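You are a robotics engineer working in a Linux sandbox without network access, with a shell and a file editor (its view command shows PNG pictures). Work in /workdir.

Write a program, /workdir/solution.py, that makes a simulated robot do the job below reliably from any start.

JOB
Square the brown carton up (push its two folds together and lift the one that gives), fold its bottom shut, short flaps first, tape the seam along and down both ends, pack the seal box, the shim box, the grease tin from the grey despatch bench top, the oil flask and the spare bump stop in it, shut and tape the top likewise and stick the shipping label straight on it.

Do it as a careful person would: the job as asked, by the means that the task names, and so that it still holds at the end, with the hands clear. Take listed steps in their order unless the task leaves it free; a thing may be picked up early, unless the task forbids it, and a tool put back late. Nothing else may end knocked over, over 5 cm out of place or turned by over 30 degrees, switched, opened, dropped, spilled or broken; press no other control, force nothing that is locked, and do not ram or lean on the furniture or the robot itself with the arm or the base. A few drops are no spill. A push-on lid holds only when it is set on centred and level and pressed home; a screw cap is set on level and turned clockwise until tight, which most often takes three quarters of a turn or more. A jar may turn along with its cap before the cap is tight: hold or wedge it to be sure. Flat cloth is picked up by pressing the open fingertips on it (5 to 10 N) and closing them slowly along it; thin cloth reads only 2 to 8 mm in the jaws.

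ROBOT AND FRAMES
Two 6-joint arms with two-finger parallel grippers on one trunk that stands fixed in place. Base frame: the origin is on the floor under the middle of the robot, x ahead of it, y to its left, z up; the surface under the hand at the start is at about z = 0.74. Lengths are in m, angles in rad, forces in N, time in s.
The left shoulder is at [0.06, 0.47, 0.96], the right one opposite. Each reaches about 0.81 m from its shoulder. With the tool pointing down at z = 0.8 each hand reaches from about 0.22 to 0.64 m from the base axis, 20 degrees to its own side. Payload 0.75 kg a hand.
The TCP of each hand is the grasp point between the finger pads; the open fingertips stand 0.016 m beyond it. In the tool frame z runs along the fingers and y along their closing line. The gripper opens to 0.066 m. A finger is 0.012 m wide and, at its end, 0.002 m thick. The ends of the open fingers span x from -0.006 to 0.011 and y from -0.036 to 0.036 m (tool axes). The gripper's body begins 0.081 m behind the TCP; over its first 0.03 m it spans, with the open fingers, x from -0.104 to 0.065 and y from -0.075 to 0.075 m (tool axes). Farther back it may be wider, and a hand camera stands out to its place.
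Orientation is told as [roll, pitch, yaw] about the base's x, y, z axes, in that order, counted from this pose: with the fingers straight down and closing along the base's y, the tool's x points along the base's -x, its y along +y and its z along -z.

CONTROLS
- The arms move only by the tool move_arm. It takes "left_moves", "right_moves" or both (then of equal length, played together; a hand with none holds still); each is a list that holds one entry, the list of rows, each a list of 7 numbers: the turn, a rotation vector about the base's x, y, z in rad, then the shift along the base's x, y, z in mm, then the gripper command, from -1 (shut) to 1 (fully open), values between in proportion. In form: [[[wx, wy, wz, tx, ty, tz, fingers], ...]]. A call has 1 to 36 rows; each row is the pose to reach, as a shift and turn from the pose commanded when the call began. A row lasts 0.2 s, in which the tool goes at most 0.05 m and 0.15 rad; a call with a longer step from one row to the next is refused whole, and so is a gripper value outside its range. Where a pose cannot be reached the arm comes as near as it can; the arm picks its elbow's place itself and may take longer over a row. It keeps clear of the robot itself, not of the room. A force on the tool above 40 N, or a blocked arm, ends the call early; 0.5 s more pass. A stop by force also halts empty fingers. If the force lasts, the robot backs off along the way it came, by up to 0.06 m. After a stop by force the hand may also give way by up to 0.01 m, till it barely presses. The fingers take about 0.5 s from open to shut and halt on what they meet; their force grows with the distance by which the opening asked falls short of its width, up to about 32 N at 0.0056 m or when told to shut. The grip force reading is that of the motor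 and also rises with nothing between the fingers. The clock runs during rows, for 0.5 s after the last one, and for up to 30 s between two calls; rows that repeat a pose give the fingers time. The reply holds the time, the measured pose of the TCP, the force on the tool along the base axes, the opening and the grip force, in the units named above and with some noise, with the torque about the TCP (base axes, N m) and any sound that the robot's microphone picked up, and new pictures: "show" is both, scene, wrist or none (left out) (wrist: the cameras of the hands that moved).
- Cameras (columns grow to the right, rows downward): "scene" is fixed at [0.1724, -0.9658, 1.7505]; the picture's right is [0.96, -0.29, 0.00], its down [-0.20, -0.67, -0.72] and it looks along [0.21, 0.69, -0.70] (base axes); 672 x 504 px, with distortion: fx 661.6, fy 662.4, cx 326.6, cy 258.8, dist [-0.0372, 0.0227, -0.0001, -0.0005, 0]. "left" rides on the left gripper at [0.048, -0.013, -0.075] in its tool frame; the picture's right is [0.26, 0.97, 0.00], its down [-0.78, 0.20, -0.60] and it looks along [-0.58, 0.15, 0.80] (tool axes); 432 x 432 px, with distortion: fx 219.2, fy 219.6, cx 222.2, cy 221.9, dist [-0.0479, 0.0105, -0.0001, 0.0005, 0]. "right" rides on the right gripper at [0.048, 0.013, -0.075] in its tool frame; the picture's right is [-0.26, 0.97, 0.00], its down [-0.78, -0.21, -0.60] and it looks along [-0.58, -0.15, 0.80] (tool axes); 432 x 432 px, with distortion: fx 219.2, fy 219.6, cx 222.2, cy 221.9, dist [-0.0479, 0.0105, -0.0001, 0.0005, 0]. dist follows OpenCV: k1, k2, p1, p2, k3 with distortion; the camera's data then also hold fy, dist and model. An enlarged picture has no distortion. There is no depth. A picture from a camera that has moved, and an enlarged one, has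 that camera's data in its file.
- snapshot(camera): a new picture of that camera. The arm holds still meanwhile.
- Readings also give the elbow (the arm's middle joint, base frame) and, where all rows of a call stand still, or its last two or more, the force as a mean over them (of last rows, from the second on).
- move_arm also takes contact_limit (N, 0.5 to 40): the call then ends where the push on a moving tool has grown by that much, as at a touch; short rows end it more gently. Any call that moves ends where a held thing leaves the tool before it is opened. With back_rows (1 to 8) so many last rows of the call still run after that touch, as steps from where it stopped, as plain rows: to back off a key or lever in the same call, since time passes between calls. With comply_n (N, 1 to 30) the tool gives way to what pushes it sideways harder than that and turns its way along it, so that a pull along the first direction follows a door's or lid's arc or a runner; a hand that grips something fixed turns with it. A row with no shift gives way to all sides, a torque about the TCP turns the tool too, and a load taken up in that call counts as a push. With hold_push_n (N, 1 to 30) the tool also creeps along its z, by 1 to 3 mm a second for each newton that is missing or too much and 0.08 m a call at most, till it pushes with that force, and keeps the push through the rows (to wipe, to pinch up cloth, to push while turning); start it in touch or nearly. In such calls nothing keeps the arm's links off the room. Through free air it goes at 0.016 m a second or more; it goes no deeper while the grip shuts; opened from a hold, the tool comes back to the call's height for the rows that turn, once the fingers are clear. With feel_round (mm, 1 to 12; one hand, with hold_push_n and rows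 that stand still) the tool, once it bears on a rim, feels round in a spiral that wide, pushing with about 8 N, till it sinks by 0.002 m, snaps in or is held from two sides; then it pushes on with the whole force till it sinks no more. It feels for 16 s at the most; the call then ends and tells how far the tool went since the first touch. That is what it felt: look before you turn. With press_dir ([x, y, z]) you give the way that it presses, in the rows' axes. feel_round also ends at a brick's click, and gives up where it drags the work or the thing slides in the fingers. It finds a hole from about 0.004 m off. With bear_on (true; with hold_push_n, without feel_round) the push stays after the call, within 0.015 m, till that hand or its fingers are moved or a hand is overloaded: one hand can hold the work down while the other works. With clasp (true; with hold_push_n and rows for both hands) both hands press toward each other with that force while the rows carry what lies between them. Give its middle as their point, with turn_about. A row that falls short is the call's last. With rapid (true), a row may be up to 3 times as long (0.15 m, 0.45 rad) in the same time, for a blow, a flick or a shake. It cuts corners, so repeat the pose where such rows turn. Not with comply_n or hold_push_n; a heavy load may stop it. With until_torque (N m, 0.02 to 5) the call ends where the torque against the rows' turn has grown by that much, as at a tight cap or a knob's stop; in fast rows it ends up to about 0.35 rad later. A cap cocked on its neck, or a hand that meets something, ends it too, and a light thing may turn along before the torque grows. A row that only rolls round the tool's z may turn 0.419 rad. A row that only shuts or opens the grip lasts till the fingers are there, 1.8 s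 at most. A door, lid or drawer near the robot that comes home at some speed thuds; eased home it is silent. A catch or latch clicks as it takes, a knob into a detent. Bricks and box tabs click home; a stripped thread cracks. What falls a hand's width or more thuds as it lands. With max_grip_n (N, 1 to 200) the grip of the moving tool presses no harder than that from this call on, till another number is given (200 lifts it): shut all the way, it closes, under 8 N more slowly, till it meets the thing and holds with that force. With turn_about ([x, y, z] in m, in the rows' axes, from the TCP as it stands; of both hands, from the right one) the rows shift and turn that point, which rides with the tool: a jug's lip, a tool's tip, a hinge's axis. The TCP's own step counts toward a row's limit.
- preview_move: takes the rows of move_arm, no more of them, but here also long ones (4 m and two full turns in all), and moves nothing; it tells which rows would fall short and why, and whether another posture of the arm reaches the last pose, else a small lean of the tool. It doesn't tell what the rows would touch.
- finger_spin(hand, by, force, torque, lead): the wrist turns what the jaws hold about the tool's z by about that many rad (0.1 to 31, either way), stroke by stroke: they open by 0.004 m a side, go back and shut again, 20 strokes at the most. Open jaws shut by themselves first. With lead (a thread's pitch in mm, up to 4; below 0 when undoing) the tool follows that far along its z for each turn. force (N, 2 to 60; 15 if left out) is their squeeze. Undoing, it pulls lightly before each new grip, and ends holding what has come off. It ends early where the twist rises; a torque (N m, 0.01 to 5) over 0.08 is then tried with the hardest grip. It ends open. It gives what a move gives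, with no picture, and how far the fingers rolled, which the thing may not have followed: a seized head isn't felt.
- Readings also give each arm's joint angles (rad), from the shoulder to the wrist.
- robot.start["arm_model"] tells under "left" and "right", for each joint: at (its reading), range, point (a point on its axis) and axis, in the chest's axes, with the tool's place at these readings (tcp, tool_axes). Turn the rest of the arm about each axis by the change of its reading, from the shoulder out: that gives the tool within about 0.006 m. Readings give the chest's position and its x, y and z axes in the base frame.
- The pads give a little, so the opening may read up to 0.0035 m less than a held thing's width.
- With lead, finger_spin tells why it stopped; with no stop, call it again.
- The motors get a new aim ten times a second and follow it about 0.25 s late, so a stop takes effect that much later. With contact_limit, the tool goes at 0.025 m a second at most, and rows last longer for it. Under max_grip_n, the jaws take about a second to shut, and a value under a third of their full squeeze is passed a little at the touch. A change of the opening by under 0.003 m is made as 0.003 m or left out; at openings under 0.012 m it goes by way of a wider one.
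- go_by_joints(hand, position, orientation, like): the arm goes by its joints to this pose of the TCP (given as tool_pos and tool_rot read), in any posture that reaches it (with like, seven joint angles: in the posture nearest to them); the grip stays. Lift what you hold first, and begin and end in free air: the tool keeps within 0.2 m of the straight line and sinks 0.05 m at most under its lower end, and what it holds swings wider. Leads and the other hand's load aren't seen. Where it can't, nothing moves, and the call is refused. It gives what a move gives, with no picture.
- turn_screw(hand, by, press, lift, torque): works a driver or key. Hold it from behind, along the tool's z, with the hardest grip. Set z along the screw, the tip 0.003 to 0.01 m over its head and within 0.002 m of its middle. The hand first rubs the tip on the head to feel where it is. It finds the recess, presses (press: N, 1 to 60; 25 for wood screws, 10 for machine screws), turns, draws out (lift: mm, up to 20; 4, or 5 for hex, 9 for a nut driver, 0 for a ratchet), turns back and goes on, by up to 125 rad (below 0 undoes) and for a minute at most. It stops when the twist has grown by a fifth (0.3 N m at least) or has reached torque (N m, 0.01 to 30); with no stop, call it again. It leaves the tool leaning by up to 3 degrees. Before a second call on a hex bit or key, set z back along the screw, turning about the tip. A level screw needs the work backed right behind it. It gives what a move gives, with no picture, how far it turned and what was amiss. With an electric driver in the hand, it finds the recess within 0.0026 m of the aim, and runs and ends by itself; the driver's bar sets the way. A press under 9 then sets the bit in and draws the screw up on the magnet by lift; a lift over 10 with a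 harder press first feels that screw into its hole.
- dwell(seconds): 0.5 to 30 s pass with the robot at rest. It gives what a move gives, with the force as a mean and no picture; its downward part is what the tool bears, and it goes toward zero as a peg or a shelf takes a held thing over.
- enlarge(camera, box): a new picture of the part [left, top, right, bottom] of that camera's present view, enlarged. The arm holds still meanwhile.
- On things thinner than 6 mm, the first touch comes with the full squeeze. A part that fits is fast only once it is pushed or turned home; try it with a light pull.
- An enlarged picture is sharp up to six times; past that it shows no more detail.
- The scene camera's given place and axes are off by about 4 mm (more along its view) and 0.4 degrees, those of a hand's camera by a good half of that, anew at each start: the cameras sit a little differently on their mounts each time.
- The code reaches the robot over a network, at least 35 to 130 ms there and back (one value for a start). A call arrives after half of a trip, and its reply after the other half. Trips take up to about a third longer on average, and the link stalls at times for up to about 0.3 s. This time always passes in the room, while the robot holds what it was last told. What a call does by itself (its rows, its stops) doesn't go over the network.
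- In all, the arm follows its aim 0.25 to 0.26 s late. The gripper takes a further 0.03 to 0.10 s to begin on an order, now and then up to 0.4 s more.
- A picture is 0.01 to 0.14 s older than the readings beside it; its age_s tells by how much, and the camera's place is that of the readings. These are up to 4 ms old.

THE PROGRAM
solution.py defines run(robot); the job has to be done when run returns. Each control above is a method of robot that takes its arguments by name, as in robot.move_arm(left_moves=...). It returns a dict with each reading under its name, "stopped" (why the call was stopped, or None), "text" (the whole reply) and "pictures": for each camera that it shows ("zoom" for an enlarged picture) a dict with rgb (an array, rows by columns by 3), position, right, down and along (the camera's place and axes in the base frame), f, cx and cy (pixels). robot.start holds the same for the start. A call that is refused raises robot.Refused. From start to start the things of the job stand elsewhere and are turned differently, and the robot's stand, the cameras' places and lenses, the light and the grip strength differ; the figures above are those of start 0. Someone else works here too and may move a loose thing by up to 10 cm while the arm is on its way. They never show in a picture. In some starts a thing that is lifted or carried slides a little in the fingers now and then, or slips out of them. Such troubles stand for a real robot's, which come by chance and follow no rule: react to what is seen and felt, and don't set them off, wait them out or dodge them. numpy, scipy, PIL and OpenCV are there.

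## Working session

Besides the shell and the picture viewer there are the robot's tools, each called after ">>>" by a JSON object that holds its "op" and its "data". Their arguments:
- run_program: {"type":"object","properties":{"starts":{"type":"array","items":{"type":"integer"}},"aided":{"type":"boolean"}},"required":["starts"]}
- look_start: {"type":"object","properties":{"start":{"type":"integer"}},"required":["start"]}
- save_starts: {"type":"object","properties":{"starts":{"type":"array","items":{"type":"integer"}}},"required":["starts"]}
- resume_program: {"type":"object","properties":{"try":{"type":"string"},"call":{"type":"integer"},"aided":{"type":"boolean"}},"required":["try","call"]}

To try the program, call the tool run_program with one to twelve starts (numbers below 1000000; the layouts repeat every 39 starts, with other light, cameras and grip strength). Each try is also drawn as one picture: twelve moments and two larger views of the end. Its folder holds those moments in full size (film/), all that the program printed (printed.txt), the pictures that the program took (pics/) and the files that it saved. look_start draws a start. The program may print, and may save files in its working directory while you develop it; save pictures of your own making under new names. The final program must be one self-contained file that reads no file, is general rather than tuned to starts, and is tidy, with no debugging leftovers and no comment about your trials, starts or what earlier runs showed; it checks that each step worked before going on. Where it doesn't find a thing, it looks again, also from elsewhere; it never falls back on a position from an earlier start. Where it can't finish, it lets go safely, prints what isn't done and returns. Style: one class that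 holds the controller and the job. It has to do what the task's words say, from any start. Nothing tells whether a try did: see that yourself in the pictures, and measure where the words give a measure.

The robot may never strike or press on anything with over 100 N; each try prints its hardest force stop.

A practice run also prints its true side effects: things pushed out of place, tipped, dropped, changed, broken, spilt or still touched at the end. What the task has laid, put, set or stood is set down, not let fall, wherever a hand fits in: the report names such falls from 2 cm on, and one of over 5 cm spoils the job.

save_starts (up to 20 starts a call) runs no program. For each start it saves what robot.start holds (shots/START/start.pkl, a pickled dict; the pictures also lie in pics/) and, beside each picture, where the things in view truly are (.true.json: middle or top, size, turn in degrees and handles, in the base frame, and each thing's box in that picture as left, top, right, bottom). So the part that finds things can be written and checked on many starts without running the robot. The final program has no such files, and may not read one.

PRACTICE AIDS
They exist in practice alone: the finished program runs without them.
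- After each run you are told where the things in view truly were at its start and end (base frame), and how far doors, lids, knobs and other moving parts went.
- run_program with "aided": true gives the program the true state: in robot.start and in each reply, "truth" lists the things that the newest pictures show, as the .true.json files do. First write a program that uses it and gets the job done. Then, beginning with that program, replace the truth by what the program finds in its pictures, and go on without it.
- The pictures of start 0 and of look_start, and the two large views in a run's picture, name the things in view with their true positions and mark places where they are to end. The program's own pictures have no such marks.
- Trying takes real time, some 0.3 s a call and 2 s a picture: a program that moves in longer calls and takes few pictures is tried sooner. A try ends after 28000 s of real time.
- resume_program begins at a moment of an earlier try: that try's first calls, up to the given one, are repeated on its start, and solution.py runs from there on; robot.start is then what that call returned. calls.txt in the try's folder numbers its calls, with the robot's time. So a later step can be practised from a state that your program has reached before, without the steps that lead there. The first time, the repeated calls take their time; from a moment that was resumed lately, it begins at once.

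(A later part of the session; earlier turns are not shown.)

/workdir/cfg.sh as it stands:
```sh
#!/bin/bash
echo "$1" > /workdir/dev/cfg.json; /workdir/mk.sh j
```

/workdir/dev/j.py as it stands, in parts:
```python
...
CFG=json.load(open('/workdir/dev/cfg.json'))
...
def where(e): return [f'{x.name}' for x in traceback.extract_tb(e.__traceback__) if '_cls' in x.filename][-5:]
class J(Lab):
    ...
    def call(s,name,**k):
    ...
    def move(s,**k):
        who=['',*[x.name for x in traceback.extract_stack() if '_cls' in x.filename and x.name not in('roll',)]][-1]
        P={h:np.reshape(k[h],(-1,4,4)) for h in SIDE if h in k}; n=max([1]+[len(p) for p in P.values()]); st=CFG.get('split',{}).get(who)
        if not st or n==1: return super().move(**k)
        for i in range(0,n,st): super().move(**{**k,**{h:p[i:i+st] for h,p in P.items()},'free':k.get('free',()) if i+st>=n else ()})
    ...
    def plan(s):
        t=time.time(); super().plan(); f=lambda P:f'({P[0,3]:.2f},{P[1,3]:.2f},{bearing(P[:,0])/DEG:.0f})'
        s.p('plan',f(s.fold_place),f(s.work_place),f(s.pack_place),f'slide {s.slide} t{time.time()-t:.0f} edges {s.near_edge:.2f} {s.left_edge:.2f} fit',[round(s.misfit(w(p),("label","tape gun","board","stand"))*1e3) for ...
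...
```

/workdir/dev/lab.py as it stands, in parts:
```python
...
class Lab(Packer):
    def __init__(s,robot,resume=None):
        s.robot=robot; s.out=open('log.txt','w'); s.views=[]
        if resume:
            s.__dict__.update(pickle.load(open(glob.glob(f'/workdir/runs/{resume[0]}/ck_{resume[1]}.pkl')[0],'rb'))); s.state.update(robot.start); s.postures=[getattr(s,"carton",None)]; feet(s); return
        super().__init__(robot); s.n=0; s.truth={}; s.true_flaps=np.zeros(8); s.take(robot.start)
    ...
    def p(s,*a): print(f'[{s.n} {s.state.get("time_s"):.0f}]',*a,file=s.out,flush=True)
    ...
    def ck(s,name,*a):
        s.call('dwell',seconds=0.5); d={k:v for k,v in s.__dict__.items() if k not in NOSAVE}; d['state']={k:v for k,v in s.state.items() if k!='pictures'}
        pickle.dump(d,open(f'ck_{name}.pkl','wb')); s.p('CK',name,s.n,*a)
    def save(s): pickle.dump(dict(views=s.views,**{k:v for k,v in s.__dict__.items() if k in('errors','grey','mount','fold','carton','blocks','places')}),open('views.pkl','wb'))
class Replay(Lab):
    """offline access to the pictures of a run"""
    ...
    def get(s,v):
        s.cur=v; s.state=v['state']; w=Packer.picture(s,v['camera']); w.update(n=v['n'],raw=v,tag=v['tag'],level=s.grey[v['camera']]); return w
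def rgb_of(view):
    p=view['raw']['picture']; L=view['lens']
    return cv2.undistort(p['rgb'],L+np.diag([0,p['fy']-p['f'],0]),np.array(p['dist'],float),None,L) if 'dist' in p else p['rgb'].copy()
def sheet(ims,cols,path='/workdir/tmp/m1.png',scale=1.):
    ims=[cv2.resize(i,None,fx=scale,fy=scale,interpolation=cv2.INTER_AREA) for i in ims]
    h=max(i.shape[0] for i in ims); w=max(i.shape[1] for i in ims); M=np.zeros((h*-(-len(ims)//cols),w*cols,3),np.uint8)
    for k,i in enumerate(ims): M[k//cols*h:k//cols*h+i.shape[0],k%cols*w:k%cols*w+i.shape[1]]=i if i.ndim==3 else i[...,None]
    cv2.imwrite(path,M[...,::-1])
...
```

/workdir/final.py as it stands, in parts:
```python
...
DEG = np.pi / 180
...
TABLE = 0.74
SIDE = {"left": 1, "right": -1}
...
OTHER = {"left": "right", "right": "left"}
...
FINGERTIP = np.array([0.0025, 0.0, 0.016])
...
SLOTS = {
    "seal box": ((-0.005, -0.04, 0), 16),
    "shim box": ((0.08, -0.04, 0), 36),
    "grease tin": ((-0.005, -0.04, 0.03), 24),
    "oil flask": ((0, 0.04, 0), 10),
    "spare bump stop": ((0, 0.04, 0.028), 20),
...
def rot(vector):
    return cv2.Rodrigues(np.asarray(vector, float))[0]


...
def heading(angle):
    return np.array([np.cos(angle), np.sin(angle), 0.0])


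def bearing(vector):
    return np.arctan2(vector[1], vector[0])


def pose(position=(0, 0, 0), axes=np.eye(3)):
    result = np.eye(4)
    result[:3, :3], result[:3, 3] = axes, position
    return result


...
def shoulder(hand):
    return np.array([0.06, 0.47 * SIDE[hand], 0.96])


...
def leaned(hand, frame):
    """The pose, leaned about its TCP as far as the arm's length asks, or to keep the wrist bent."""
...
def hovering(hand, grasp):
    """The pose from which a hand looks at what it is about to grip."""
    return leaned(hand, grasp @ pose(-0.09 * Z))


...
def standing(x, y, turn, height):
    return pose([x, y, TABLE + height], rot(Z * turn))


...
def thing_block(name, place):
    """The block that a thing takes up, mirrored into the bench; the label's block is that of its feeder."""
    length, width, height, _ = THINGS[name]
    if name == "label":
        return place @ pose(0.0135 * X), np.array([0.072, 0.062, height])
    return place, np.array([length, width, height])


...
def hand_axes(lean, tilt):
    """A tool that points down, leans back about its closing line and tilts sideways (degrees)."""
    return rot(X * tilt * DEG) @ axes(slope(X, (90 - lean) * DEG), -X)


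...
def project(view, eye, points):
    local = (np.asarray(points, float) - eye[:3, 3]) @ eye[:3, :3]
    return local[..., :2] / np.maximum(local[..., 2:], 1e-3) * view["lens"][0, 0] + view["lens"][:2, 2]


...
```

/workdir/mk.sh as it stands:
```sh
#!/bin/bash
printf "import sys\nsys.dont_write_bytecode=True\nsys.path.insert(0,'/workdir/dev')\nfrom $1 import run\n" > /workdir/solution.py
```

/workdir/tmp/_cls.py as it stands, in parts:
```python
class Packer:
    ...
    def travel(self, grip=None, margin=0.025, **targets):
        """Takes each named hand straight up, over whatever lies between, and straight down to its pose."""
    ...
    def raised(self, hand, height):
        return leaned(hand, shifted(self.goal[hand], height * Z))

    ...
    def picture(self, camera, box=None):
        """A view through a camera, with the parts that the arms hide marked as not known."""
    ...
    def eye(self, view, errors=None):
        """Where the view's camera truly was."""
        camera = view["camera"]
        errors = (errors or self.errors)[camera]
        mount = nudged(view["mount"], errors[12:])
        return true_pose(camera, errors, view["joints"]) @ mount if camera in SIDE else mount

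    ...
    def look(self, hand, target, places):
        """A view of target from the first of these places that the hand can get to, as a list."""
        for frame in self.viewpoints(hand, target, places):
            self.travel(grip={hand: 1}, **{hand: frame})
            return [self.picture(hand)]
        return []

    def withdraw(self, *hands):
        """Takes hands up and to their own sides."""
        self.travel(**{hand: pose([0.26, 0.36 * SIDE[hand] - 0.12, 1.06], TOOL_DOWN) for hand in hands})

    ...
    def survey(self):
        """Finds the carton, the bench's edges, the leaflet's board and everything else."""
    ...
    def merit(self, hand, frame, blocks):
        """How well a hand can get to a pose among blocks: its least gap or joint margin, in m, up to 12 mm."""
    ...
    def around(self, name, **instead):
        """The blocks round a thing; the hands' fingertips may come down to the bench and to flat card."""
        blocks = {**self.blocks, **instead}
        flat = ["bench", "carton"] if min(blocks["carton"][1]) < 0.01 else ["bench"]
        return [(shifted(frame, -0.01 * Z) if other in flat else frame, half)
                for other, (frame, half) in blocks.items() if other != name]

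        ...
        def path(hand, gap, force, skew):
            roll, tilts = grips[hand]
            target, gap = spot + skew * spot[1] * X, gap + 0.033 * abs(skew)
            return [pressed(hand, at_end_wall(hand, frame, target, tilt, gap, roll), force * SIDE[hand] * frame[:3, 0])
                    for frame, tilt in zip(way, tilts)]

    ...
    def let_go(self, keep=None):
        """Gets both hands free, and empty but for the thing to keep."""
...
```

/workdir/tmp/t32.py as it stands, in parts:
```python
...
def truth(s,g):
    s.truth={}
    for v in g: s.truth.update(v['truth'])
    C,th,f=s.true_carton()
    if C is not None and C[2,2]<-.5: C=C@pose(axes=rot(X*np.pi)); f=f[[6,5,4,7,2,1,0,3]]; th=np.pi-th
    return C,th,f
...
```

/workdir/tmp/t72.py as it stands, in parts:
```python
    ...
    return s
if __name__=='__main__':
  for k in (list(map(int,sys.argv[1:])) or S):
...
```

```bash
cd /workdir; sed -n 80,125p src/a_geom.py; sed -n 140,210p src/d_look.py; grep -n "^def " src/b_vision.py; grep -n "def match" -A32 src/b_vision.py; grep -n "def fit_shape" -A32 src/b_vision.py;  grep -n "def from_above" -A22 src/b_vision.py; grep -n "def colour_maps" -A22 src/b_vision.py
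```

```text
    around = (0, -0.26 * width - 0.004, length + 0.006, 0.74 * width + 0.002)
    return [(colour, 1, stripe), (colour, -1, (0, 0.74 * width, length + 0.008, 0.26 * width + 0.008), stripe),
            ("light", 0.7, white), ("light", -0.7, around, box), (colour, -1, around)]


# Things on the bench: half length, half width, height and pattern.
THINGS = {
    "seal box": (0.0375, 0.025, 0.032, striped_box("blue", 0.0375, 0.025)),
    "shim box": (0.0275, 0.02, 0.022, striped_box("red", 0.0275, 0.02)),
    "grease tin": (0.0255, 0.0255, 0.026, [
        ("green", 1.4, (0, 0, 0.0255), (0, 0, 0.019)),
        ("green", -0.6, (0, 0, 0.011)),
        ("green", -0.7, (0, 0, 0.031), (0, 0, 0.0255))]),
    "oil flask": (0.047, 0.022, 0.03, [
        ("blue", 1, (-0.011, 0, 0.036, 0.022), (-0.011, 0, 0.029, 0.015)),
        ("blue", -0.5, (-0.011, 0, 0.028, 0.014)),
        ("dark", 0.4, (0.038, 0, 0.006, 0.008)), ("dark", -0.35, (0.038, 0, 0.006, 0.02), (0.038, 0, 0.006, 0.011)),
        ("blue", -0.5, (-0.011, 0, 0.042, 0.028), (-0.011, 0, 0.036, 0.022))]),
    "spare bump stop": (0.022, 0.022, 0.04, [
        ("orange", 0.5, (0, 0, 0.019), (0, 0, 0.007)), ("amber", 0.2, (0, 0, 0.019), (0, 0, 0.007)),
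        ("amber", -0.4, (0, 0, 0.03), (0, 0, 0.022)),
        ("glow", -0.6, (0, 0, 0.0055)), ("glow", 0.6, (0, 0, 0.016), (0, 0, 0.007))]),
    "label": (0.057, 0.038, 0.075, [
        ("light", 1.3, (0, 0, 0.057, 0.038), (0, 0, 0.05, 0.031)),
        ("light", -1.3, (0, 0, 0.064, 0.045), (0, 0, 0.057, 0.038)),
        ("dark", 0.4, (0.025, 0, 0.056, 0.058), (0, 0, 0.06, 0.04))]),
    "tape gun": (0.1535, 0.0625, 0.05, [
        ("red", 0.5, (0.036, 0.01, 0.037)),
        ("red", -0.4, (0.036, 0.01, 0.05), (0.036, 0.01, 0.038)),
        ("red", 0.7, (-0.089, -0.0165, 0.064, 0.0105)),
        ("red", -0.7, (-0.093, -0.0165, 0.068, 0.018), (-0.089, -0.0165, 0.064, 0.0105))]),
}


class Trouble(Exception):
    """A step of the job cannot be finished."""


# ---------------------------------------------------------------- geometry


def rot(vector):
    return cv2.Rodrigues(np.asarray(vector, float))[0]


def rotvec(matrix):
        self.note_carton(lying(slid(fold, x), 2 * DEG), 2 * DEG, np.zeros(8))

    def note_carton(self, frame, corner, flaps):
        self.carton, self.corner, self.flaps = grounded(frame, corner, flaps), corner, np.array(flaps)
        self.blocks["carton"], self.postures = carton_block(self.carton, corner, flaps), [self.carton]

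    def locate(self, hands=SIDE, corner=0.1, flaps=0.05):
        """Looks where the carton is and how it is folded. Corner and flaps tell how unsure these angles are.

        If it is not as expected, it is looked at from other sides, and other places and ways of being folded are tried.
        """

        def fit(frame, upper, spread):
            def state(x):
                angles = self.corner + x[3], np.r_[np.minimum(upper + x[4:], 92 * DEG), self.flaps[4:]]
                return grounded(slid(frame, x), *angles), *angles

            spread = np.r_[spread[:4], spread[4:] if frame[2, 2] > 0.5 else [0.01] * 4]
            eyes = [self.eye(view) for view in views]
            x, score = fit_shape(views, eyes, lambda x: carton_panels(*state(x)), ("card", "tape"), spread)
            return score, state(x)

        narrow = np.r_[0.03, 0.03, 0.15, corner, np.broadcast_to(flaps, 4)]
        guesses = [(frame, self.flaps[:4], narrow) for frame in self.postures]
        for turn, least in ((0, 0.8), (0.6, 0.77), (-0.5, 0.72)):
            views = self.views_of(self.carton[:3, 3], hands, turn)
            score, found = max((fit(*guess) for guess in guesses), key=lambda result: result[0])
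            if score > least:
                self.note_carton(*found)
                return
            wide = np.r_[0.05, 0.05, 0.3, 0.05 + corner, [0.2, 0.1] * 2]
            guesses = guesses[:len(self.postures)] + [(found[0], found[2][:4], wide)]
            guesses += [(slid(frame, [0, 0, angle]), self.flaps[:4], wide)
                        for frame in self.postures for angle in (-0.7, 0, 0.7)]
            if found[0][2, 2] > 0.5:
                guesses += [(found[0], SHUT * shut, wide) for shut in ([0, 0, 0, 0], [0, 1, 0, 1], [1, 1, 1, 1])]
        raise Trouble("the carton was not found in a shape that it can have")

    def find_near(self, name, views, place, within=0.13, degrees=180, least=0.52):
        """Finds a thing near a place and heading, first roughly and then closely, and notes where it is."""
        length, width, height, pattern = THINGS[name]
        degrees = min(degrees, 60) if name == "label" else degrees
        rough, fine = (within, 0.003, np.arange(-degrees, degrees + 1, 10)), (0, 0.0012, np.arange(-10, 11))
        for extra, step, turns in (rough, fine):
            low, high = place[:2, 3] - (length + 0.02 + extra), place[:2, 3] + (length + 0.02 + extra)
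            maps, grid = self.above(views, {part[0] for part in pattern}, TABLE + height, low, high, step)
            angles = [0] if length == width else bearing(place[:, 0]) + turns * DEG
            score, place = match(maps, grid, pattern, angles, length + 0.005)
        if score < least:
            return None
        self.places[name] = shifted(place, -height * Z)
        self.blocks[name] = thing_block(name, self.places[name])
        return self.places[name]

    def spot(self, name, views=None):
        """Looks for a thing where it was last, from above and from aside, else all over the bench."""
        for again in (False, True):
            if again or name not in self.places:
                middle = pose([0.45, -0.55 if name == "tape gun" else 0.05, TABLE])
                views = self.overview() if again or not views else views
                if self.find_near(name, views, middle, 0.45, least=0.25) is None:
                    continue
            target = apply(self.places[name], THINGS[name][2] * Z)
            hand = min(SIDE, key=lambda hand: np.linalg.norm(target - shoulder(hand)) - 0.03 * SIDE[hand])
            way = bearing(shoulder(hand) - target)
            for aside, nearest, height in ((0, 0.04, 0.25), (1.2, 0.13, 0.3), (-1.2, 0.13, 0.3)):
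                places = [target + (nearest + out) * heading(way + aside) + height * Z
                          for out in (0, 0.04, 0.08, 0.13, 0.18, -0.09)]
                if self.find_near(name, self.look(hand, target, places), self.places[name]) is not None:
                    return self.places[name]
        raise Trouble(f"the {name} was not found")
4:def arm_foot(hand, errors):
8:def true_pose(hand, errors, joints):
13:def camera_pose(picture):
18:def straighten(picture):
28:def bench_colour(view, eye, rgb):
40:def band(value, low, high, soft):
44:def colour_maps(picture, grey):
56:def level_grid(low, high, step, height):
62:def project(view, eye, points):
67:def sample(image, pixels):
71:def fill_hull(mask, pixels):
75:def silhouette(view, eye, boxes):
82:def box_points(boxes, which, spots):
87:def outline(view, eye, boxes):
112:def warm_edges(view, pixels, normals, reach):
126:def fit_outline(views, scene, spread, reaches, start=None):
159:def search(score, spread, rounds=7, count=60):
169:def fit_shape(views, eyes, boxes, colours, spread):
198:def camera_shift(views):
216:def from_above(views, eyes, names, height, low, high, step):
230:def patch(shape, points):
236:def match(maps, grid, pattern, angles, border=0.0):
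236:def match(maps, grid, pattern, angles, border=0.0):
237-    """The best place for a pattern in maps from above, at least border inside of them: its score and its frame."""
238-    step = grid[1, 0, 0] - grid[0, 0, 0]
239-    inner = tuple(slice(int(border / step), count - int(border / step)) for count in grid.shape[:2])
240-    size = max(np.linalg.norm(shape[:2]) + np.linalg.norm(shape[2:]) for _, _, shape, *_ in pattern)
241-    line = step * np.arange(-int(size / step), int(size / step) + 1)
242-    best = -np.inf, None
243-    for angle in angles:
244-        points = np.stack(np.meshgrid(line, line, indexing="ij"), -1) @ rot(Z * angle)[:2, :2]
245-        kernels = {}
246-        for name, weight, shape, *holes in pattern:
247-            part = patch(np.array(shape), points) & ~np.any([patch(np.array(hole), points) for hole in holes], axis=0)
248-            kernels[name] = kernels.get(name, 0) + weight * part / part.sum()
249-        score = sum(cv2.filter2D(maps[name], -1, kernel, borderType=cv2.BORDER_REPLICATE)
250-                    for name, kernel in kernels.items())[inner]
251-        if score.max() > best[0]:
252-            best = score.max(), pose(grid[inner][np.unravel_index(score.argmax(), score.shape)], rot(Z * angle))
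253-    return best
254-
255-
169:def fit_shape(views, eyes, boxes, colours, spread):
170-    """Finds x so that boxes(x) fit a thing of these colours in the views.
171-
172-    Gives x and how much more of that colour lies just inside their outline than just outside it, 1 at best.
173-    """
174-    middle = boxes(np.zeros(len(spread)))[0].mean(axis=0)
175-    scales = [np.linalg.norm(eye[:3, 3] - middle) / view["lens"][0, 0] for view, eye in zip(views, eyes)]
176-    paints = [np.minimum(sum(view[colour] for colour in colours), 1) for view in views]
177-    areas = [view["known"] * scale**2 for view, scale in zip(views, scales)]
178-    worth = [(paint - 0.5) * area for paint, area in zip(paints, areas)]
179-
180-    def cover(x):
181-        shape = boxes(x)
182-        return sum(cv2.sumElems(part * silhouette(view, eye, shape))[0] for view, eye, part in zip(views, eyes, worth))
183-
184-    def contrast(x):
185-        sums = np.full((2, 2), 1e-6)
186-        for view, eye, scale, paint, area in zip(views, eyes, scales, paints, areas):
187-            mask = silhouette(view, eye, boxes(x))
188-            for total, side in zip(sums, (mask, 1 - mask)):
189-                rim = np.abs(cv2.distanceTransform(side, cv2.DIST_L2, 3) * scale - 0.009) < 0.006
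190-                total += (paint * area)[rim].sum(), area[rim].sum()
191-        return sums[0, 0] / sums[0, 1] - sums[1, 0] / sums[1, 1]
192-
193-    fits = [fit_outline(views, lambda x: (boxes(x), eyes), spread, (0.02, 0.01, 0.005, 0.003), start)
194-            for start in (None, search(cover, spread))]
195-    return max(((x, contrast(x), share) for x, share in fits), key=lambda fit: fit[1] + fit[2])[:2]
196-
197-
198-def camera_shift(views):
199-    """How far a hand's camera sits from its given place, judged by the open fingertips in its views."""
200-    value = np.median([view["value"] for view in views], axis=0)
201-    mount = np.mean([view["mount"] for view in views], axis=0)
216:def from_above(views, eyes, names, height, low, high, step):
217-    """The views' mean of each named map on a level plane, and the plane's points."""
218-    grid = level_grid(low, high, step, height)
219-    sums, total = np.zeros((len(names), *grid.shape[:2]), np.float32), np.zeros(grid.shape[:2], np.float32)
220-    for view, eye in zip(views, eyes):
221-        pixels = project(view, eye, grid).astype(np.float32)
222-        distance = np.linalg.norm(grid - eye[:3, 3], axis=2)
223-        weight = cv2.remap(view["known"], pixels, None, cv2.INTER_LINEAR) * ((eye[2, 3] - height) / distance) ** 4
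224-        weight *= np.minimum(view["lens"][0, 0] / distance / 1000, 1.5) ** 2
225-        sums += [weight * cv2.remap(view[name], pixels, None, cv2.INTER_LINEAR) for name in names]
226-        total += weight
227-    return dict(zip(names, sums / (total + 1e-4))), grid
228-
229-
230-def patch(shape, points):
231-    """Which points lie in a disc or a rectangle."""
232-    local = points - shape[:2]
233-    return np.linalg.norm(local, axis=-1) < shape[2] if len(shape) == 3 else (np.abs(local) < shape[2:]).all(axis=-1)
234-
235-
236-def match(maps, grid, pattern, angles, border=0.0):
237-    """The best place for a pattern in maps from above, at least border inside of them: its score and its frame."""
238-    step = grid[1, 0, 0] - grid[0, 0, 0]
44:def colour_maps(picture, grey):
45-    """A map of each colour that matters, taken against the bench's grey; overexposed reds look too yellow."""
46-    rgb = picture / grey
47-    hue, saturation, value = np.moveaxis(cv2.cvtColor(rgb, cv2.COLOR_RGB2HSV), 2, 0)
48-    hue = (hue + 60) % 360 - 60 - 5 * band(picture[..., 0], 249, 999, 8)
49-    maps = {name: band(hue, *hues, 5) * band(saturation, *saturations, 0.1) * band(value, dark, 9, 0.15)
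50-            for name, (hues, saturations, dark) in COLOURS.items()}
51-    light = np.log(np.clip(cv2.morphologyEx(rgb.min(axis=2), cv2.MORPH_CLOSE, np.ones((5, 5))), 0.7, 1.5))
52-    return dict(maps, value=value, saturation=saturation, warmth=rgb[..., 0] - rgb[..., 2], light=light,
53-                dark=band(value, -1, 0.6, 0.3), glow=maps["amber"] * np.log(np.maximum(value / 0.3, 1)))
54-
55-
56-def level_grid(low, high, step, height):
57-    """Points on a level plane; rows run along x and columns along y."""
58-    lines = [np.arange(start, end, step) for start, end in zip(low, high)]
59-    return np.stack(np.meshgrid(*lines, [height], indexing="ij"), -1)[:, :, 0]
60-
61-
62-def project(view, eye, points):
63-    local = (np.asarray(points, float) - eye[:3, 3]) @ eye[:3, :3]
64-    return local[..., :2] / np.maximum(local[..., 2:], 1e-3) * view["lens"][0, 0] + view["lens"][:2, 2]
65-
66-
```

```bash
cd /workdir; sed -n 345,409p src/a_geom.py; grep -n "def press_along" -A22 src/f_carton.py; sed -n 80,200p dev/j.py
```

```text
def at_height(place, height):
    return shifted(place, (TABLE + height - place[2, 3]) * Z)


def corners(boxes):
    middles, turns, halves = boxes
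    return middles[:, None] + (CUBE * halves[:, None]) @ turns


def grounded(frame, corner, flaps):
    """The carton's frame, raised or lowered until the carton rests on the bench."""
    return shifted(frame, (TABLE - corners(carton_panels(frame, corner, flaps))[..., 2].min()) * Z)


def carton_block(frame, corner, flaps):
    points = corners(carton_panels(np.eye(4), corner, flaps)).reshape(-1, 3)
    return frame @ pose((points.max(axis=0) + points.min(axis=0)) / 2), np.ptp(points, axis=0) / 2


def carton_points(frame, corner=np.pi / 2, flaps=np.zeros(8)):
    """Points spread over all the carton's panels."""
    middles, turns, halves = carton_panels(frame, corner, flaps)
    spots = np.array([[x, y, 0] for x in np.linspace(-1, 1, 11) for y in np.linspace(-1, 1, 4)])
    return (middles[:, None] + (spots * halves[:, None]) @ turns).reshape(-1, 3)


def thing_block(name, place):
    """The block that a thing takes up, mirrored into the bench; the label's block is that of its feeder."""
    length, width, height, _ = THINGS[name]
    if name == "label":
        return place @ pose(0.0135 * X), np.array([0.072, 0.062, height])
    return place, np.array([length, width, height])


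def tape_boxes(gun):
    """Middles, axes and half sizes of boxes that make up the gun's roll and the tape that runs to its roller."""
    frames = [gun @ pose(ROLL, rot(Z * angle)) for angle in np.arange(6) * np.pi / 6]
    frames = np.array(frames + [gun @ pose([0.106, -0.011, 0.029], rot(-Z * 62 * DEG)), gun @ pose(ROLLER)])
    halves = [[0.0516, 0.0138, 0.024]] * 6 + [[0.052, 0.001, 0.024], [0.011, 0.011, 0.024]]
    return frames[:, :3, 3], frames[:, :3, :3].transpose(0, 2, 1), np.array(halves)


def on_rim(place, side):
    """The tape gun's frame when its roll stands on its rim at a place, with the roller up (side 1) or down (-1)."""
    lean, height = {1: (20, 0.052), -1: (-6, 0.059)}[side]
    return at_height(place, height) @ pose(axes=rot(-Y * lean * DEG) @ rot(-X * side * np.pi / 2)) @ pose(-ROLL)


def thing_balls(name):
    """Balls that cover a thing, in its own frame."""
    length, width, height, _ = THINGS[name]
    return GUN_BALLS if name == "tape gun" else [[x * (length - width), 0, height / 2, 1.3 * width] for x in (-1, 1)]


def beyond(aim, reached, wanted):
    """An aim on the bench, corrected by a limited part of what was missed."""
    return slid(aim, np.clip(0.8 * difference(reached, wanted)[[0, 1, 5]], [-0.02, -0.02, -0.12], [0.02, 0.02, 0.12]))


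def slid(frame, change):
    """The frame shifted over the bench by change[:2] and turned about the upright by change[2]."""
    return nudged(frame, np.r_[change[:2], 0, 0, 0, change[2]])


21:    def press_along(self, grip=1, **paths):
22-        """Presses the fingertips on a thing and draws it along their paths, leading on by as much as the arms trail."""
23-        press = {"hold_push_n": 6 / len(paths)}
24-
25-        def over(end, height):
26-            return {hand: leaned(hand, shifted(path[end], height * Z)) for hand, path in paths.items()}
27-
28-        self.travel(grip=dict.fromkeys(paths, grip), **over(0, 0.04))
29-        self.move(speed=0.05, free=paths, **{hand: shifted(path[0], 0.006 * Z) for hand, path in paths.items()})
30-        self.move(speed=0.015, rest=10, options=press, **{hand: path[0] for hand, path in paths.items()})
31-        first = {hand: self.offset(hand) for hand in paths}
32-        self.move(speed=0.06, spin=0.3, options=press, **{hand: path[1:] for hand, path in paths.items()})
33-        leads = {hand: (first[hand] - self.offset(hand)) * [1, 1, 0] for hand in paths}
34-        self.move(speed=0.04, options=press, **{hand: shifted(path[-1], leads[hand]) for hand, path in paths.items()})
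35-        ways_up = {hand: [shifted(paths[hand][-1], 0.003 * Z), end] for hand, end in over(-1, 0.06).items()}
36-        self.move(speed=0.06, free=paths, **ways_up)
37-
38-    def drag(self):
39-        """Slides the flat carton to the place for squaring, with both hands if the left one reaches it."""
40-        aim = self.fold_place
41-        for slack in (0.006, 0.008, 0.012, 0.016, 0.02, 0.02, 0.025):
42-            if self.suits(partial(squaring, slide=self.slide), self.left_fold(), self.fold_place, slack):
43-                return
    def roll(s,*st,**k):
        r=super().roll(*st,**k)
        if CFG.get('rolls'): s.p('  roll',np.round(st[-1],3),'->',(r*1e3).round(0),f"o{s.opening('right'):.4f}")
        if CFG.get('rolls',0)>1: s.true_roller()
        return r
    def true_roller(s):
        s.truth={}; s.picture('scene'); C,_,_=s.true_carton()
        if C[2,2]<0: C=C@pose(axes=rot(X*np.pi))
        if C[:3,0]@s.carton[:3,0]<0: C=C@pose(axes=rot(Z*np.pi))
        G=inverse(C)@s.gun_true(s.tool('right')@s.held['right'][1])
        D=inverse(s.carton)@C
        s.p('      true roller',(apply(G,ROLLER)*1e3).round(0),'dip',round(np.degrees(np.arctan2(-G[2,0],G[0,0]))),'axle',(G[:3,2]).round(2),'carton',(D[:3,3]*1e3).round(0),f'{bearing(D[:,0])/DEG:.1f}')
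    def tape_shares(s):
        s.tag='tape'; r=super().tape_shares(); s.tag=''; s.p('tape',r); return r
    def label_turn(s):
        s.tag='label'; r=super().label_turn(); s.tag=''; t=s.truth.get('shipping label'); s.p('label',r,t and (t['centre'],t['yaw'],t['tilt'])); return r
if CFG.get('patch'): exec(compile(open(f"/workdir/dev/{CFG['patch']}.py").read(),'patch_cls','exec'))
def run(robot):
    res=CFG.get('resume'); s=J(robot,resume=res); go=not res; s.verbose=False
    try:
        for name,(_,step,*a) in zip('survey clear square stand short1 bottom gun1 turn seal shim grease oil spare short2 top label gun2'.split(),s.steps()):
            if go:
                s.verbose=name in CFG.get('verbose',[]); t=time.time(); s.attempt(step,*a); s.ck(name,f'real {time.time()-t:.0f}')
                if name==CFG.get('stop'): break
            go=go or name==res[1]
        s.withdraw(*SIDE); s.p('END')
    except Trouble as e: s.p('TROUBLE',e,where(e)); s.st()
    except KeyboardInterrupt: pass
    except Exception: s.p(traceback.format_exc()[-1500:])
    s.save()
```

```bash
cd /workdir; cat > dev/k4.py <<'E'
from j import *
def true_grasp(s,name,hand='left'):
    """a grasp from the truth, for any way of lying"""
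    t=s.truth[name]; h=t['foot_top_z'][1]-t['foot_top_z'][0]; c=np.array(t['centre']); L,W,H=t['size']
    best=None
    for turn in (0,np.pi):
        for lean in (10,25,40,0,55):
            T=pose(c,rot(Z*(t['yaw']*DEG+turn))@hand_axes(lean,0))@pose(.003*Z-FINGERTIP)
            m=s.merit(hand,T,s.around(name))
            if best is None or m>best[0]+.001: best=m,T
    return best
def run(robot):
    s=J(robot); rng=np.random.default_rng(int(robot.start['left_tool_pos'][0]*1e4))
    try:
        s.survey(); s.plan(); s.ck('survey'); s.views=[]
        for rep in range(CFG.get('reps',2)):
          for name in SLOTS:
            try:
                s.picture('scene'); t=s.truth[name]
                if t['centre'][2]<.7: continue
                hand,(m,T)=max(((h,true_grasp(s,name,h)) for h in SIDE),key=lambda e:e[1][0])
                if m<-.004: s.p('skip',name); continue
                s.withdraw(OTHER[hand]); s.travel(grip={hand:1},**{hand:hovering(hand,T)}); s.move(speed=.08,**{hand:T}); s.move(grip={hand:-1},rest=6,options={'max_grip_n':10})
                s.move(**{hand:s.raised(hand,.1)}); s.blocks.pop(name,0)
                at=np.array([rng.uniform(.36,.48),rng.uniform(-.05,.15),TABLE+rng.uniform(.12,.2)])
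                T=leaned(hand,pose(at,rot(Z*(bearing(at-shoulder(hand))+rng.uniform(-.8,.8)))@hand_axes(rng.uniform(10,45),rng.uniform(-30,30))))
                s.travel(**{hand:T}); s.move(grip={hand:1},rest=4)
                s.call('dwell',seconds=1); s.withdraw(hand); s.picture('scene'); t=s.truth[name]; c=np.array(t['centre'])
                s.p(name,'from',at.round(2),'to',t['centre'],'tilt',t['tilt'],'h',round(t['foot_top_z'][1]-t['foot_top_z'][0],3))
                if c[2]<.7: continue
                s.places[name]=standing(*c[:2],t['yaw']*DEG,0); s.blocks[name]=thing_block(name,s.places[name])
                hand=min(SIDE,key=lambda h:np.linalg.norm(c-shoulder(h))-.03*SIDE[h]); way=bearing(shoulder(hand)-c); s.tag=name
                for aside,near,height in ((0,.04,.25),(1.2,.13,.3),(-1.2,.13,.3)):
                    s.look(hand,c,[c+(near+out)*heading(way+aside)+height*Z for out in (0,.04,.08,.13,.18,-.09)])
                s.tag=''
            except Trouble as e: s.p('TROUBLE',name,e,where(e)); s.held={}; s.let_go()
    except Exception: s.p(traceback.format_exc()[-1500:])
    s.save()
E
./cfg.sh '{"reps":3}'; ./mk.sh k4
```

```text
(no output)
```

>>> {"op": "run_program", "data": {"starts": [0,3,8], "aided": true}}

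```text
start 0: the program ran to its end; ended at 489 s after 297 calls; force stops 0; side effects: w kit grease was dropped, not set down; w kit shims was dropped, not set down; w kit oil was dropped, not set down; w kit stop was dropped, not set down; shim box was let fall 11 cm into its place; grease tin was let fall 14 cm into its place; picture: runs/155_start0/film.png
truly, at the start (base frame, m): brown carton middle [0.384, -0.157, 0.742], turned -57.0 degrees; seal box middle [0.587, 0.26, 0.756], turned -176.0 degrees; brown carton inside top [0.346, -0.181, 0.828], turned -57.0 degrees; shim box middle [0.296, 0.164, 0.751], turned -44.0 degrees; grease tin middle [0.374, 0.075, 0.753], turned -70.0 degrees; oil flask middle [0.383, 0.272, 0.755], turned -150.0 degrees; spare bump stop middle [0.506, 0.104, 0.76], turned -136.0 degrees; shipping label middle [0.638, 0.106, 0.815], turned -61.0 degrees; brown carton left wall middle [0.365, -0.128, 0.749], turned to 2.0 degrees (shut 90.0, open 0.0); brown carton left bottom flap middle [0.289, -0.176, 0.749], turned to 0.0 degrees (shut 90.0, open 0.0); brown carton front bottom flap middle [0.305, -0.208, 0.742], turned to 0.0 degrees (shut 90.0, open 0.0); brown carton left top flap middle [0.44, -0.079, 0.749], turned to 0.0 degrees (shut 90.0, open 0.0); brown carton front top flap middle [0.463, -0.107, 0.742], turned to 0.0 degrees (shut 90.0, open 0.0); brown carton back wall middle [0.475, -0.3, 0.752], turned to 178.0 degrees (shut 90.0, open 0.0); brown carton back bottom flap middle [0.396, -0.351, 0.752], turned to 0.0 degrees (shut 90.0, open 0.0); brown carton back top flap middle [0.554, -0.25, 0.752], turned to 0.0 degrees (shut 90.0, open 0.0)
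truly, at the end (base frame, m): brown carton middle [0.383, -0.157, 0.742], turned -57.0 degrees; seal box middle [0.54, 0.046, 0.765], turned 94.0 degrees; shim box middle [0.38, 0.151, 0.751], turned 51.0 degrees; grease tin middle [0.37, 0.091, 0.753], turned -74.0 degrees; oil flask middle [0.484, 0.004, 0.755], turned -96.0 degrees; spare bump stop middle [0.405, 0.048, 0.762], turned -75.0 degrees; shipping label middle [0.638, 0.106, 0.815], turned -61.0 degrees; label feeder middle [0.661, 0.119, 0.777], turned -61.0 degrees; brown carton left top flap middle [0.44, -0.079, 0.748], turned to 0.3 degrees (shut 90.0, open 0.0); brown carton front top flap middle [0.462, -0.106, 0.742], turned to -0.0 degrees (shut 90.0, open 0.0); brown carton back bottom flap middle [0.397, -0.351, 0.752], turned to 0.0 degrees (shut 90.0, open 0.0); brown carton right bottom flap middle [0.419, -0.378, 0.745], turned to 0.1 degrees (shut 90.0, open 0.0); brown carton left wall middle [0.364, -0.128, 0.749], turned to 2.0 degrees (shut 90.0, open 0.0); brown carton back wall middle [0.475, -0.3, 0.752], turned to 178.0 degrees (shut 90.0, open 0.0); brown carton front bottom flap middle [0.304, -0.208, 0.742], turned to 0.4 degrees (shut 90.0, open 0.0); brown carton right wall middle [0.495, -0.33, 0.745], turned to 2.0 degrees (shut 90.0, open 0.0)
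truly, parts that move: brown carton left wall turns from 90 (shut) to 0 (open) degrees: 2 at the start, 2 to 2 on the way, 2 at the end; brown carton left bottom flap turns from 90 (shut) to 0 (open) degrees: 0 at the start, -0.1 to 0 on the way, -0.1 at the end; brown carton front bottom flap turns from 90 (shut) to 0 (open) degrees: 0 at the start, 0 to 0.4 on the way, 0.4 at the end; brown carton left top flap turns from 90 (shut) to 0 (open) degrees: 0 at the start, 0 to 0.5 on the way, 0.3 at the end; brown carton front top flap turns from 90 (shut) to 0 (open) degrees: 0 at the start, -0.2 to 0 on the way, -0 at the end; brown carton back wall turns from 90 (shut) to 0 (open) degrees: 178 at the start, 178 to 178 on the way, 178 at the end; brown carton back bottom flap turns from 90 (shut) to 0 (open) degrees: 0 at the start, 0 to 0 on the way, 0 at the end; brown carton back top flap turns from 90 (shut) to 0 (open) degrees: 0 at the start, 0 to 0 on the way, 0 at the end

start 3: the program ran to its end; ended at 374 s after 236 calls; force stops 0; side effects: w kit seals was dropped, not set down; w kit shims was dropped, not set down; w kit grease was dropped, not set down; w kit oil was dropped, not set down; seal box was let fall 11 cm into its place; shim box was let fall 8 cm into its place; picture: runs/155_start3/film.png
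truly, at the start (base frame, m): brown carton middle [0.413, -0.203, 0.742], turned -71.0 degrees; seal box middle [0.341, 0.18, 0.756], turned -15.0 degrees; brown carton inside top [0.371, -0.218, 0.828], turned -71.0 degrees; shim box middle [0.399, 0.025, 0.751], turned -159.0 degrees; grease tin middle [0.483, 0.064, 0.753], turned -72.0 degrees; oil flask middle [0.467, 0.162, 0.755], turned 20.0 degrees; spare bump stop middle [0.582, -0.059, 0.76], turned 164.0 degrees; shipping label middle [0.671, 0.111, 0.815], turned -110.0 degrees; brown carton back wall middle [0.47, -0.363, 0.752], turned to 178.0 degrees (shut 90.0, open 0.0); brown carton back top flap middle [0.558, -0.332, 0.752], turned to 0.0 degrees (shut 90.0, open 0.0); brown carton right wall middle [0.482, -0.396, 0.745], turned to 2.0 degrees (shut 90.0, open 0.0); brown carton back bottom flap middle [0.381, -0.394, 0.752], turned to 0.0 degrees (shut 90.0, open 0.0); brown carton right top flap middle [0.566, -0.366, 0.745], turned to -0.0 degrees (shut 90.0, open 0.0); brown carton left wall middle [0.402, -0.17, 0.749], turned to 2.0 degrees (shut 90.0, open 0.0); brown carton front top flap middle [0.502, -0.172, 0.742], turned to 0.0 degrees (shut 90.0, open 0.0); brown carton right bottom flap middle [0.397, -0.426, 0.745], turned to -0.0 degrees (shut 90.0, open 0.0)
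truly, at the end (base frame, m): seal box middle [0.452, 0.031, 0.756], turned -177.0 degrees; brown carton inside top [0.372, -0.218, 0.828], turned -71.0 degrees; shim box middle [0.523, 0.077, 0.767], turned 39.0 degrees; grease tin middle [0.433, -0.141, 0.763], turned 108.0 degrees; oil flask middle [0.372, 0.21, 0.762], turned 122.0 degrees; spare bump stop middle [0.582, -0.059, 0.76], turned 164.0 degrees; shipping label middle [0.671, 0.111, 0.815], turned -110.0 degrees; brown carton back bottom flap middle [0.381, -0.395, 0.752], turned to 0.0 degrees (shut 90.0, open 0.0); brown carton right bottom flap middle [0.397, -0.426, 0.745], turned to 0.0 degrees (shut 90.0, open 0.0); brown carton back wall middle [0.47, -0.364, 0.752], turned to 178.0 degrees (shut 90.0, open 0.0); label feeder middle [0.695, 0.102, 0.777], turned -110.0 degrees; brown carton right wall middle [0.482, -0.397, 0.745], turned to 2.0 degrees (shut 90.0, open 0.0); brown carton front bottom flap middle [0.325, -0.234, 0.742], turned to 0.1 degrees (shut 90.0, open 0.0); brown carton left bottom flap middle [0.317, -0.2, 0.749], turned to 0.0 degrees (shut 90.0, open 0.0); red tape gun middle [0.521, -0.583, 0.769], turned -8.0 degrees
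truly, parts that move: brown carton back wall turns from 90 (shut) to 0 (open) degrees: 178 at the start, 178 to 178 on the way, 178 at the end; brown carton back top flap turns from 90 (shut) to 0 (open) degrees: 0 at the start, 0 to 0.1 on the way, 0.1 at the end; brown carton right wall turns from 90 (shut) to 0 (open) degrees: 2 at the start, 2 to 2 on the way, 2 at the end; brown carton back bottom flap turns from 90 (shut) to 0 (open) degrees: 0 at the start, 0 to 0 on the way, 0 at the end; brown carton right top flap turns from 90 (shut) to 0 (open) degrees: -0 at the start, -0 to -0 on the way, -0 at the end; brown carton left wall turns from 90 (shut) to 0 (open) degrees: 2 at the start, 2 to 2 on the way, 2 at the end; brown carton front top flap turns from 90 (shut) to 0 (open) degrees: 0 at the start, 0 to 0.1 on the way, 0.1 at the end; brown carton right bottom flap turns from 90 (shut) to 0 (open) degrees: -0 at the start, -0 to -0 on the way, 0 at the end

start 8: the program ran to its end; ended at 411 s after 234 calls; force stops 0; side effects: w kit oil was dropped, not set down; w kit grease was dropped, not set down; w kit seals was dropped, not set down; w kit shims was dropped, not set down; w kit stop was dropped, not set down; seal box was let fall 13 cm into its place; picture: runs/155_start8/film.png
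truly, at the start (base frame, m): brown carton middle [0.314, -0.144, 0.742], turned -96.0 degrees; seal box middle [0.284, 0.192, 0.756], turned -138.0 degrees; brown carton inside top [0.27, -0.139, 0.828], turned -96.0 degrees; shim box middle [0.235, 0.035, 0.751], turned -69.0 degrees; grease tin middle [0.405, 0.28, 0.753], turned 92.0 degrees; oil flask middle [0.378, 0.087, 0.755], turned 34.0 degrees; spare bump stop middle [0.488, -0.004, 0.76], turned -83.0 degrees; shipping label middle [0.591, 0.041, 0.815], turned -102.0 degrees; brown carton left top flap middle [0.407, -0.118, 0.749], turned to 0.0 degrees (shut 90.0, open 0.0); brown carton front top flap middle [0.408, -0.153, 0.742], turned to 0.0 degrees (shut 90.0, open 0.0); brown carton left wall middle [0.318, -0.109, 0.749], turned to 2.0 degrees (shut 90.0, open 0.0); brown carton back top flap middle [0.391, -0.322, 0.752], turned to 0.0 degrees (shut 90.0, open 0.0); brown carton back wall middle [0.297, -0.313, 0.752], turned to 178.0 degrees (shut 90.0, open 0.0); brown carton left bottom flap middle [0.228, -0.1, 0.749], turned to 0.0 degrees (shut 90.0, open 0.0); brown carton front bottom flap middle [0.221, -0.134, 0.742], turned to 0.0 degrees (shut 90.0, open 0.0); brown carton back bottom flap middle [0.204, -0.303, 0.752], turned to 0.0 degrees (shut 90.0, open 0.0)
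truly, at the end (base frame, m): brown carton middle [0.314, -0.145, 0.742], turned -96.0 degrees; seal box middle [0.446, 0.156, 0.756], turned -33.0 degrees; brown carton inside top [0.27, -0.141, 0.828], turned -96.0 degrees; shim box middle [0.369, 0.067, 0.751], turned -72.0 degrees; grease tin middle [0.438, 0.004, 0.753], turned 42.0 degrees; oil flask middle [0.42, 0.113, 0.762], turned -46.0 degrees; spare bump stop middle [0.48, 0.04, 0.762], turned 87.0 degrees; shipping label middle [0.591, 0.041, 0.815], turned -102.0 degrees; label feeder middle [0.616, 0.036, 0.777], turned -102.0 degrees; brown carton left top flap middle [0.408, -0.12, 0.748], turned to 0.3 degrees (shut 90.0, open 0.0); brown carton front top flap middle [0.408, -0.155, 0.742], turned to -0.0 degrees (shut 90.0, open 0.0); brown carton left wall middle [0.318, -0.11, 0.749], turned to 2.0 degrees (shut 90.0, open 0.0); red tape gun middle [0.396, -0.601, 0.769], turned 10.0 degrees; brown carton right bottom flap middle [0.204, -0.34, 0.745], turned to -0.0 degrees (shut 90.0, open 0.0); brown carton back wall middle [0.297, -0.314, 0.752], turned to 178.0 degrees (shut 90.0, open 0.0); brown carton left bottom flap middle [0.229, -0.101, 0.749], turned to 0.0 degrees (shut 90.0, open 0.0)
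truly, parts that move: brown carton left top flap turns from 90 (shut) to 0 (open) degrees: 0 at the start, 0 to 0.3 on the way, 0.3 at the end; brown carton front top flap turns from 90 (shut) to 0 (open) degrees: 0 at the start, 0 to 0 on the way, -0 at the end; brown carton left wall turns from 90 (shut) to 0 (open) degrees: 2 at the start, 2 to 2 on the way, 2 at the end; brown carton back top flap turns from 90 (shut) to 0 (open) degrees: 0 at the start, 0 to 0 on the way, 0 at the end; brown carton back wall turns from 90 (shut) to 0 (open) degrees: 178 at the start, 178 to 178 on the way, 178 at the end; brown carton left bottom flap turns from 90 (shut) to 0 (open) degrees: 0 at the start, 0 to 0.1 on the way, 0 at the end; brown carton front bottom flap turns from 90 (shut) to 0 (open) degrees: 0 at the start, 0 to 0.1 on the way, 0.1 at the end; brown carton back bottom flap turns from 90 (shut) to 0 (open) degrees: 0 at the start, 0 to 0 on the way, 0 at the end
```

```bash
cd /workdir; cp final.py solution.py; grep -hv "find\|text\|share" runs/155_*/log.txt | cut -c1-150
```

```text
[64 110] plan (0.36,0.04,-90) (0.36,-0.10,-38) (0.37,-0.03,-83) slide 0 t0 edges 0.24 0.40 fit [0, 0, 0]
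[65 117] CK survey 65
[76 136] seal box from [ 0.46 -0.03  0.9 ] to [0.474, -0.026, 0.763] tilt 9 h 0.045
[90 160] shim box from [ 0.45 -0.01  0.92] to [0.422, -0.009, 0.768] tilt 91 h 0.042
[104 182] grease tin from [0.43 0.07 0.93] to [0.487, 0.059, 0.753] tilt 0 h 0.026
[118 209] oil flask from [0.47 0.11 0.92] to [0.45, 0.122, 0.755] tilt 180 h 0.03
[138 241] spare bump stop from [0.4  0.   0.94] to [0.384, -0.051, 0.77] tilt 90 h 0.063
[158 277] seal box from [ 0.36 -0.05  0.87] to [0.292, -0.052, 0.77] tilt 91 h 0.06
[178 313] shim box from [0.41 0.12 0.88] to [0.38, 0.148, 0.751] tilt 0 h 0.022
[188 322] skip grease tin
[199 341] oil flask from [0.41 0.   0.87] to [0.367, -0.011, 0.761] tilt 7 h 0.041
[219 374] spare bump stop from [0.47 0.09 0.9 ] to [0.411, 0.112, 0.762] tilt 90 h 0.055
[239 403] seal box from [0.36 0.   0.9 ] to [0.369, -0.011, 0.801] tilt 88 h 0.06
[243 406] skip shim box
[254 425] grease tin from [0.37 0.07 0.91] to [0.37, 0.091, 0.753] tilt 0 h 0.026
[274 452] oil flask from [0.48 0.01 0.89] to [0.484, 0.004, 0.755] tilt 0 h 0.03
[288 479] spare bump stop from [ 0.44 -0.05  0.88] to [0.405, 0.048, 0.762] tilt 90 h 0.054
[62 92] plan (0.39,0.04,-90) (0.38,-0.08,-38) (0.39,-0.03,-75) slide 0 t1 edges 0.28 0.34 fit [0, 0, 1]
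[63 100] CK survey 63
[74 117] seal box from [0.41 0.08 0.87] to [0.423, 0.086, 0.756] tilt 0 h 0.032
[94 151] shim box from [0.46 0.15 0.93] to [0.474, 0.149, 0.781] tilt 0 h 0.022
[104 161] skip grease tin
[105 161] skip oil flask
[106 161] skip spare bump stop
[117 184] seal box from [0.47 0.1  0.88] to [0.389, 0.09, 0.777] tilt 90 h 0.075
[137 216] shim box from [0.42 0.15 0.87] to [0.389, 0.167, 0.764] tilt 34 h 0.049
[153 239] TROUBLE grease tin a move was stopped (stopped in row 9 (left hand): the held thing left the tool; the commanded pose is now the measured on
[167 263] oil flask from [ 0.47 -0.03  0.92] to [0.488, -0.032, 0.762] tilt 90 h 0.044
[171 267] skip spare bump stop
[182 287] seal box from [0.47 0.04 0.88] to [0.477, 0.043, 0.867] tilt 109 h 0.095
[196 309] shim box from [0.47 0.09 0.87] to [0.391, 0.168, 0.751] tilt 0 h 0.022
[212 332] TROUBLE grease tin a move was stopped (stopped in row 10 (left hand): the held thing left the tool; the commanded pose is now the measured o
[226 365] oil flask from [0.45 0.12 0.87] to [0.372, 0.21, 0.762] tilt 90 h 0.044
[236 374] skip spare bump stop
[64 108] plan (0.36,0.04,-90) (0.37,-0.10,-38) (0.35,-0.05,-83) slide 0.08 t0 edges 0.19 0.35 fit [0, 0, 0]
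[65 115] CK survey 65
[76 138] seal box from [0.43 0.15 0.91] to [0.444, 0.154, 0.756] tilt 0 h 0.032
[96 179] shim box from [0.47 0.04 0.88] to [0.274, 0.011, 0.755] tilt 7 h 0.03
[116 214] grease tin from [0.4  0.03 0.9 ] to [0.404, -0.01, 0.753] tilt 0 h 0.026
[130 235] oil flask from [0.4  0.11 0.91] to [0.418, 0.11, 0.762] tilt 90 h 0.044
[140 245] skip spare bump stop
[141 245] skip seal box
[152 265] shim box from [0.39 0.   0.92] to [0.402, 0.047, 0.761] tilt 41 h 0.043
[172 296] grease tin from [0.45 0.04 0.92] to [0.425, -0.006, 0.753] tilt 0 h 0.026
[176 300] skip oil flask
[187 326] spare bump stop from [ 0.48 -0.01  0.9 ] to [0.475, -0.033, 0.764] tilt 11 h 0.049
[191 330] skip seal box
[202 349] shim box from [ 0.38 -0.03  0.89] to [0.391, -0.032, 0.758] tilt 8 h 0.03
[216 378] grease tin from [0.42 0.14 0.87] to [0.438, 0.004, 0.753] tilt 0 h 0.026
[220 382] skip oil flask
[231 407] spare bump stop from [0.43 0.13 0.91] to [0.48, 0.04, 0.762] tilt 90 h 0.054
```

```bash
cd /workdir/tmp; cat > t91.py <<'E'
import sys; sys.path.insert(0,'/workdir/dev')
from lab import *
def samples(pat='155_*'):
    for d in sorted(glob.glob('/workdir/runs/'+pat)):
        s=Replay(os.path.basename(d)); group=[]
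        for v in s.saved+[dict(tag='')]:
            if v['tag'] in SLOTS: group.append(v)
            elif group:
                name=group[0]['tag']; t=next((g['truth'][name] for g in group if name in g['truth']),None)
                if t: yield s,name,t,group
                group=[]
if __name__=='__main__':
    ims=[]
    for s,name,t,group in samples(*sys.argv[1:2]):
        if t['tilt']<20: continue
        for v in group[:2]:
            w=s.get(v); im=rgb_of(w); u=project(w,s.eye(w),np.array(t['centre'])); 
            c=cv2.getRectSubPix(im,(90,90),tuple(map(float,u))); c=cv2.resize(c,None,fx=2,fy=2,interpolation=cv2.INTER_CUBIC)
            cv2.putText(c,f"{name[:4]} {t['tilt']}",(2,12),0,.45,(255,255,0),1); ims.append(c)
    sheet(ims,8)
E
python3 t91.py
```

```text
(no output)
```

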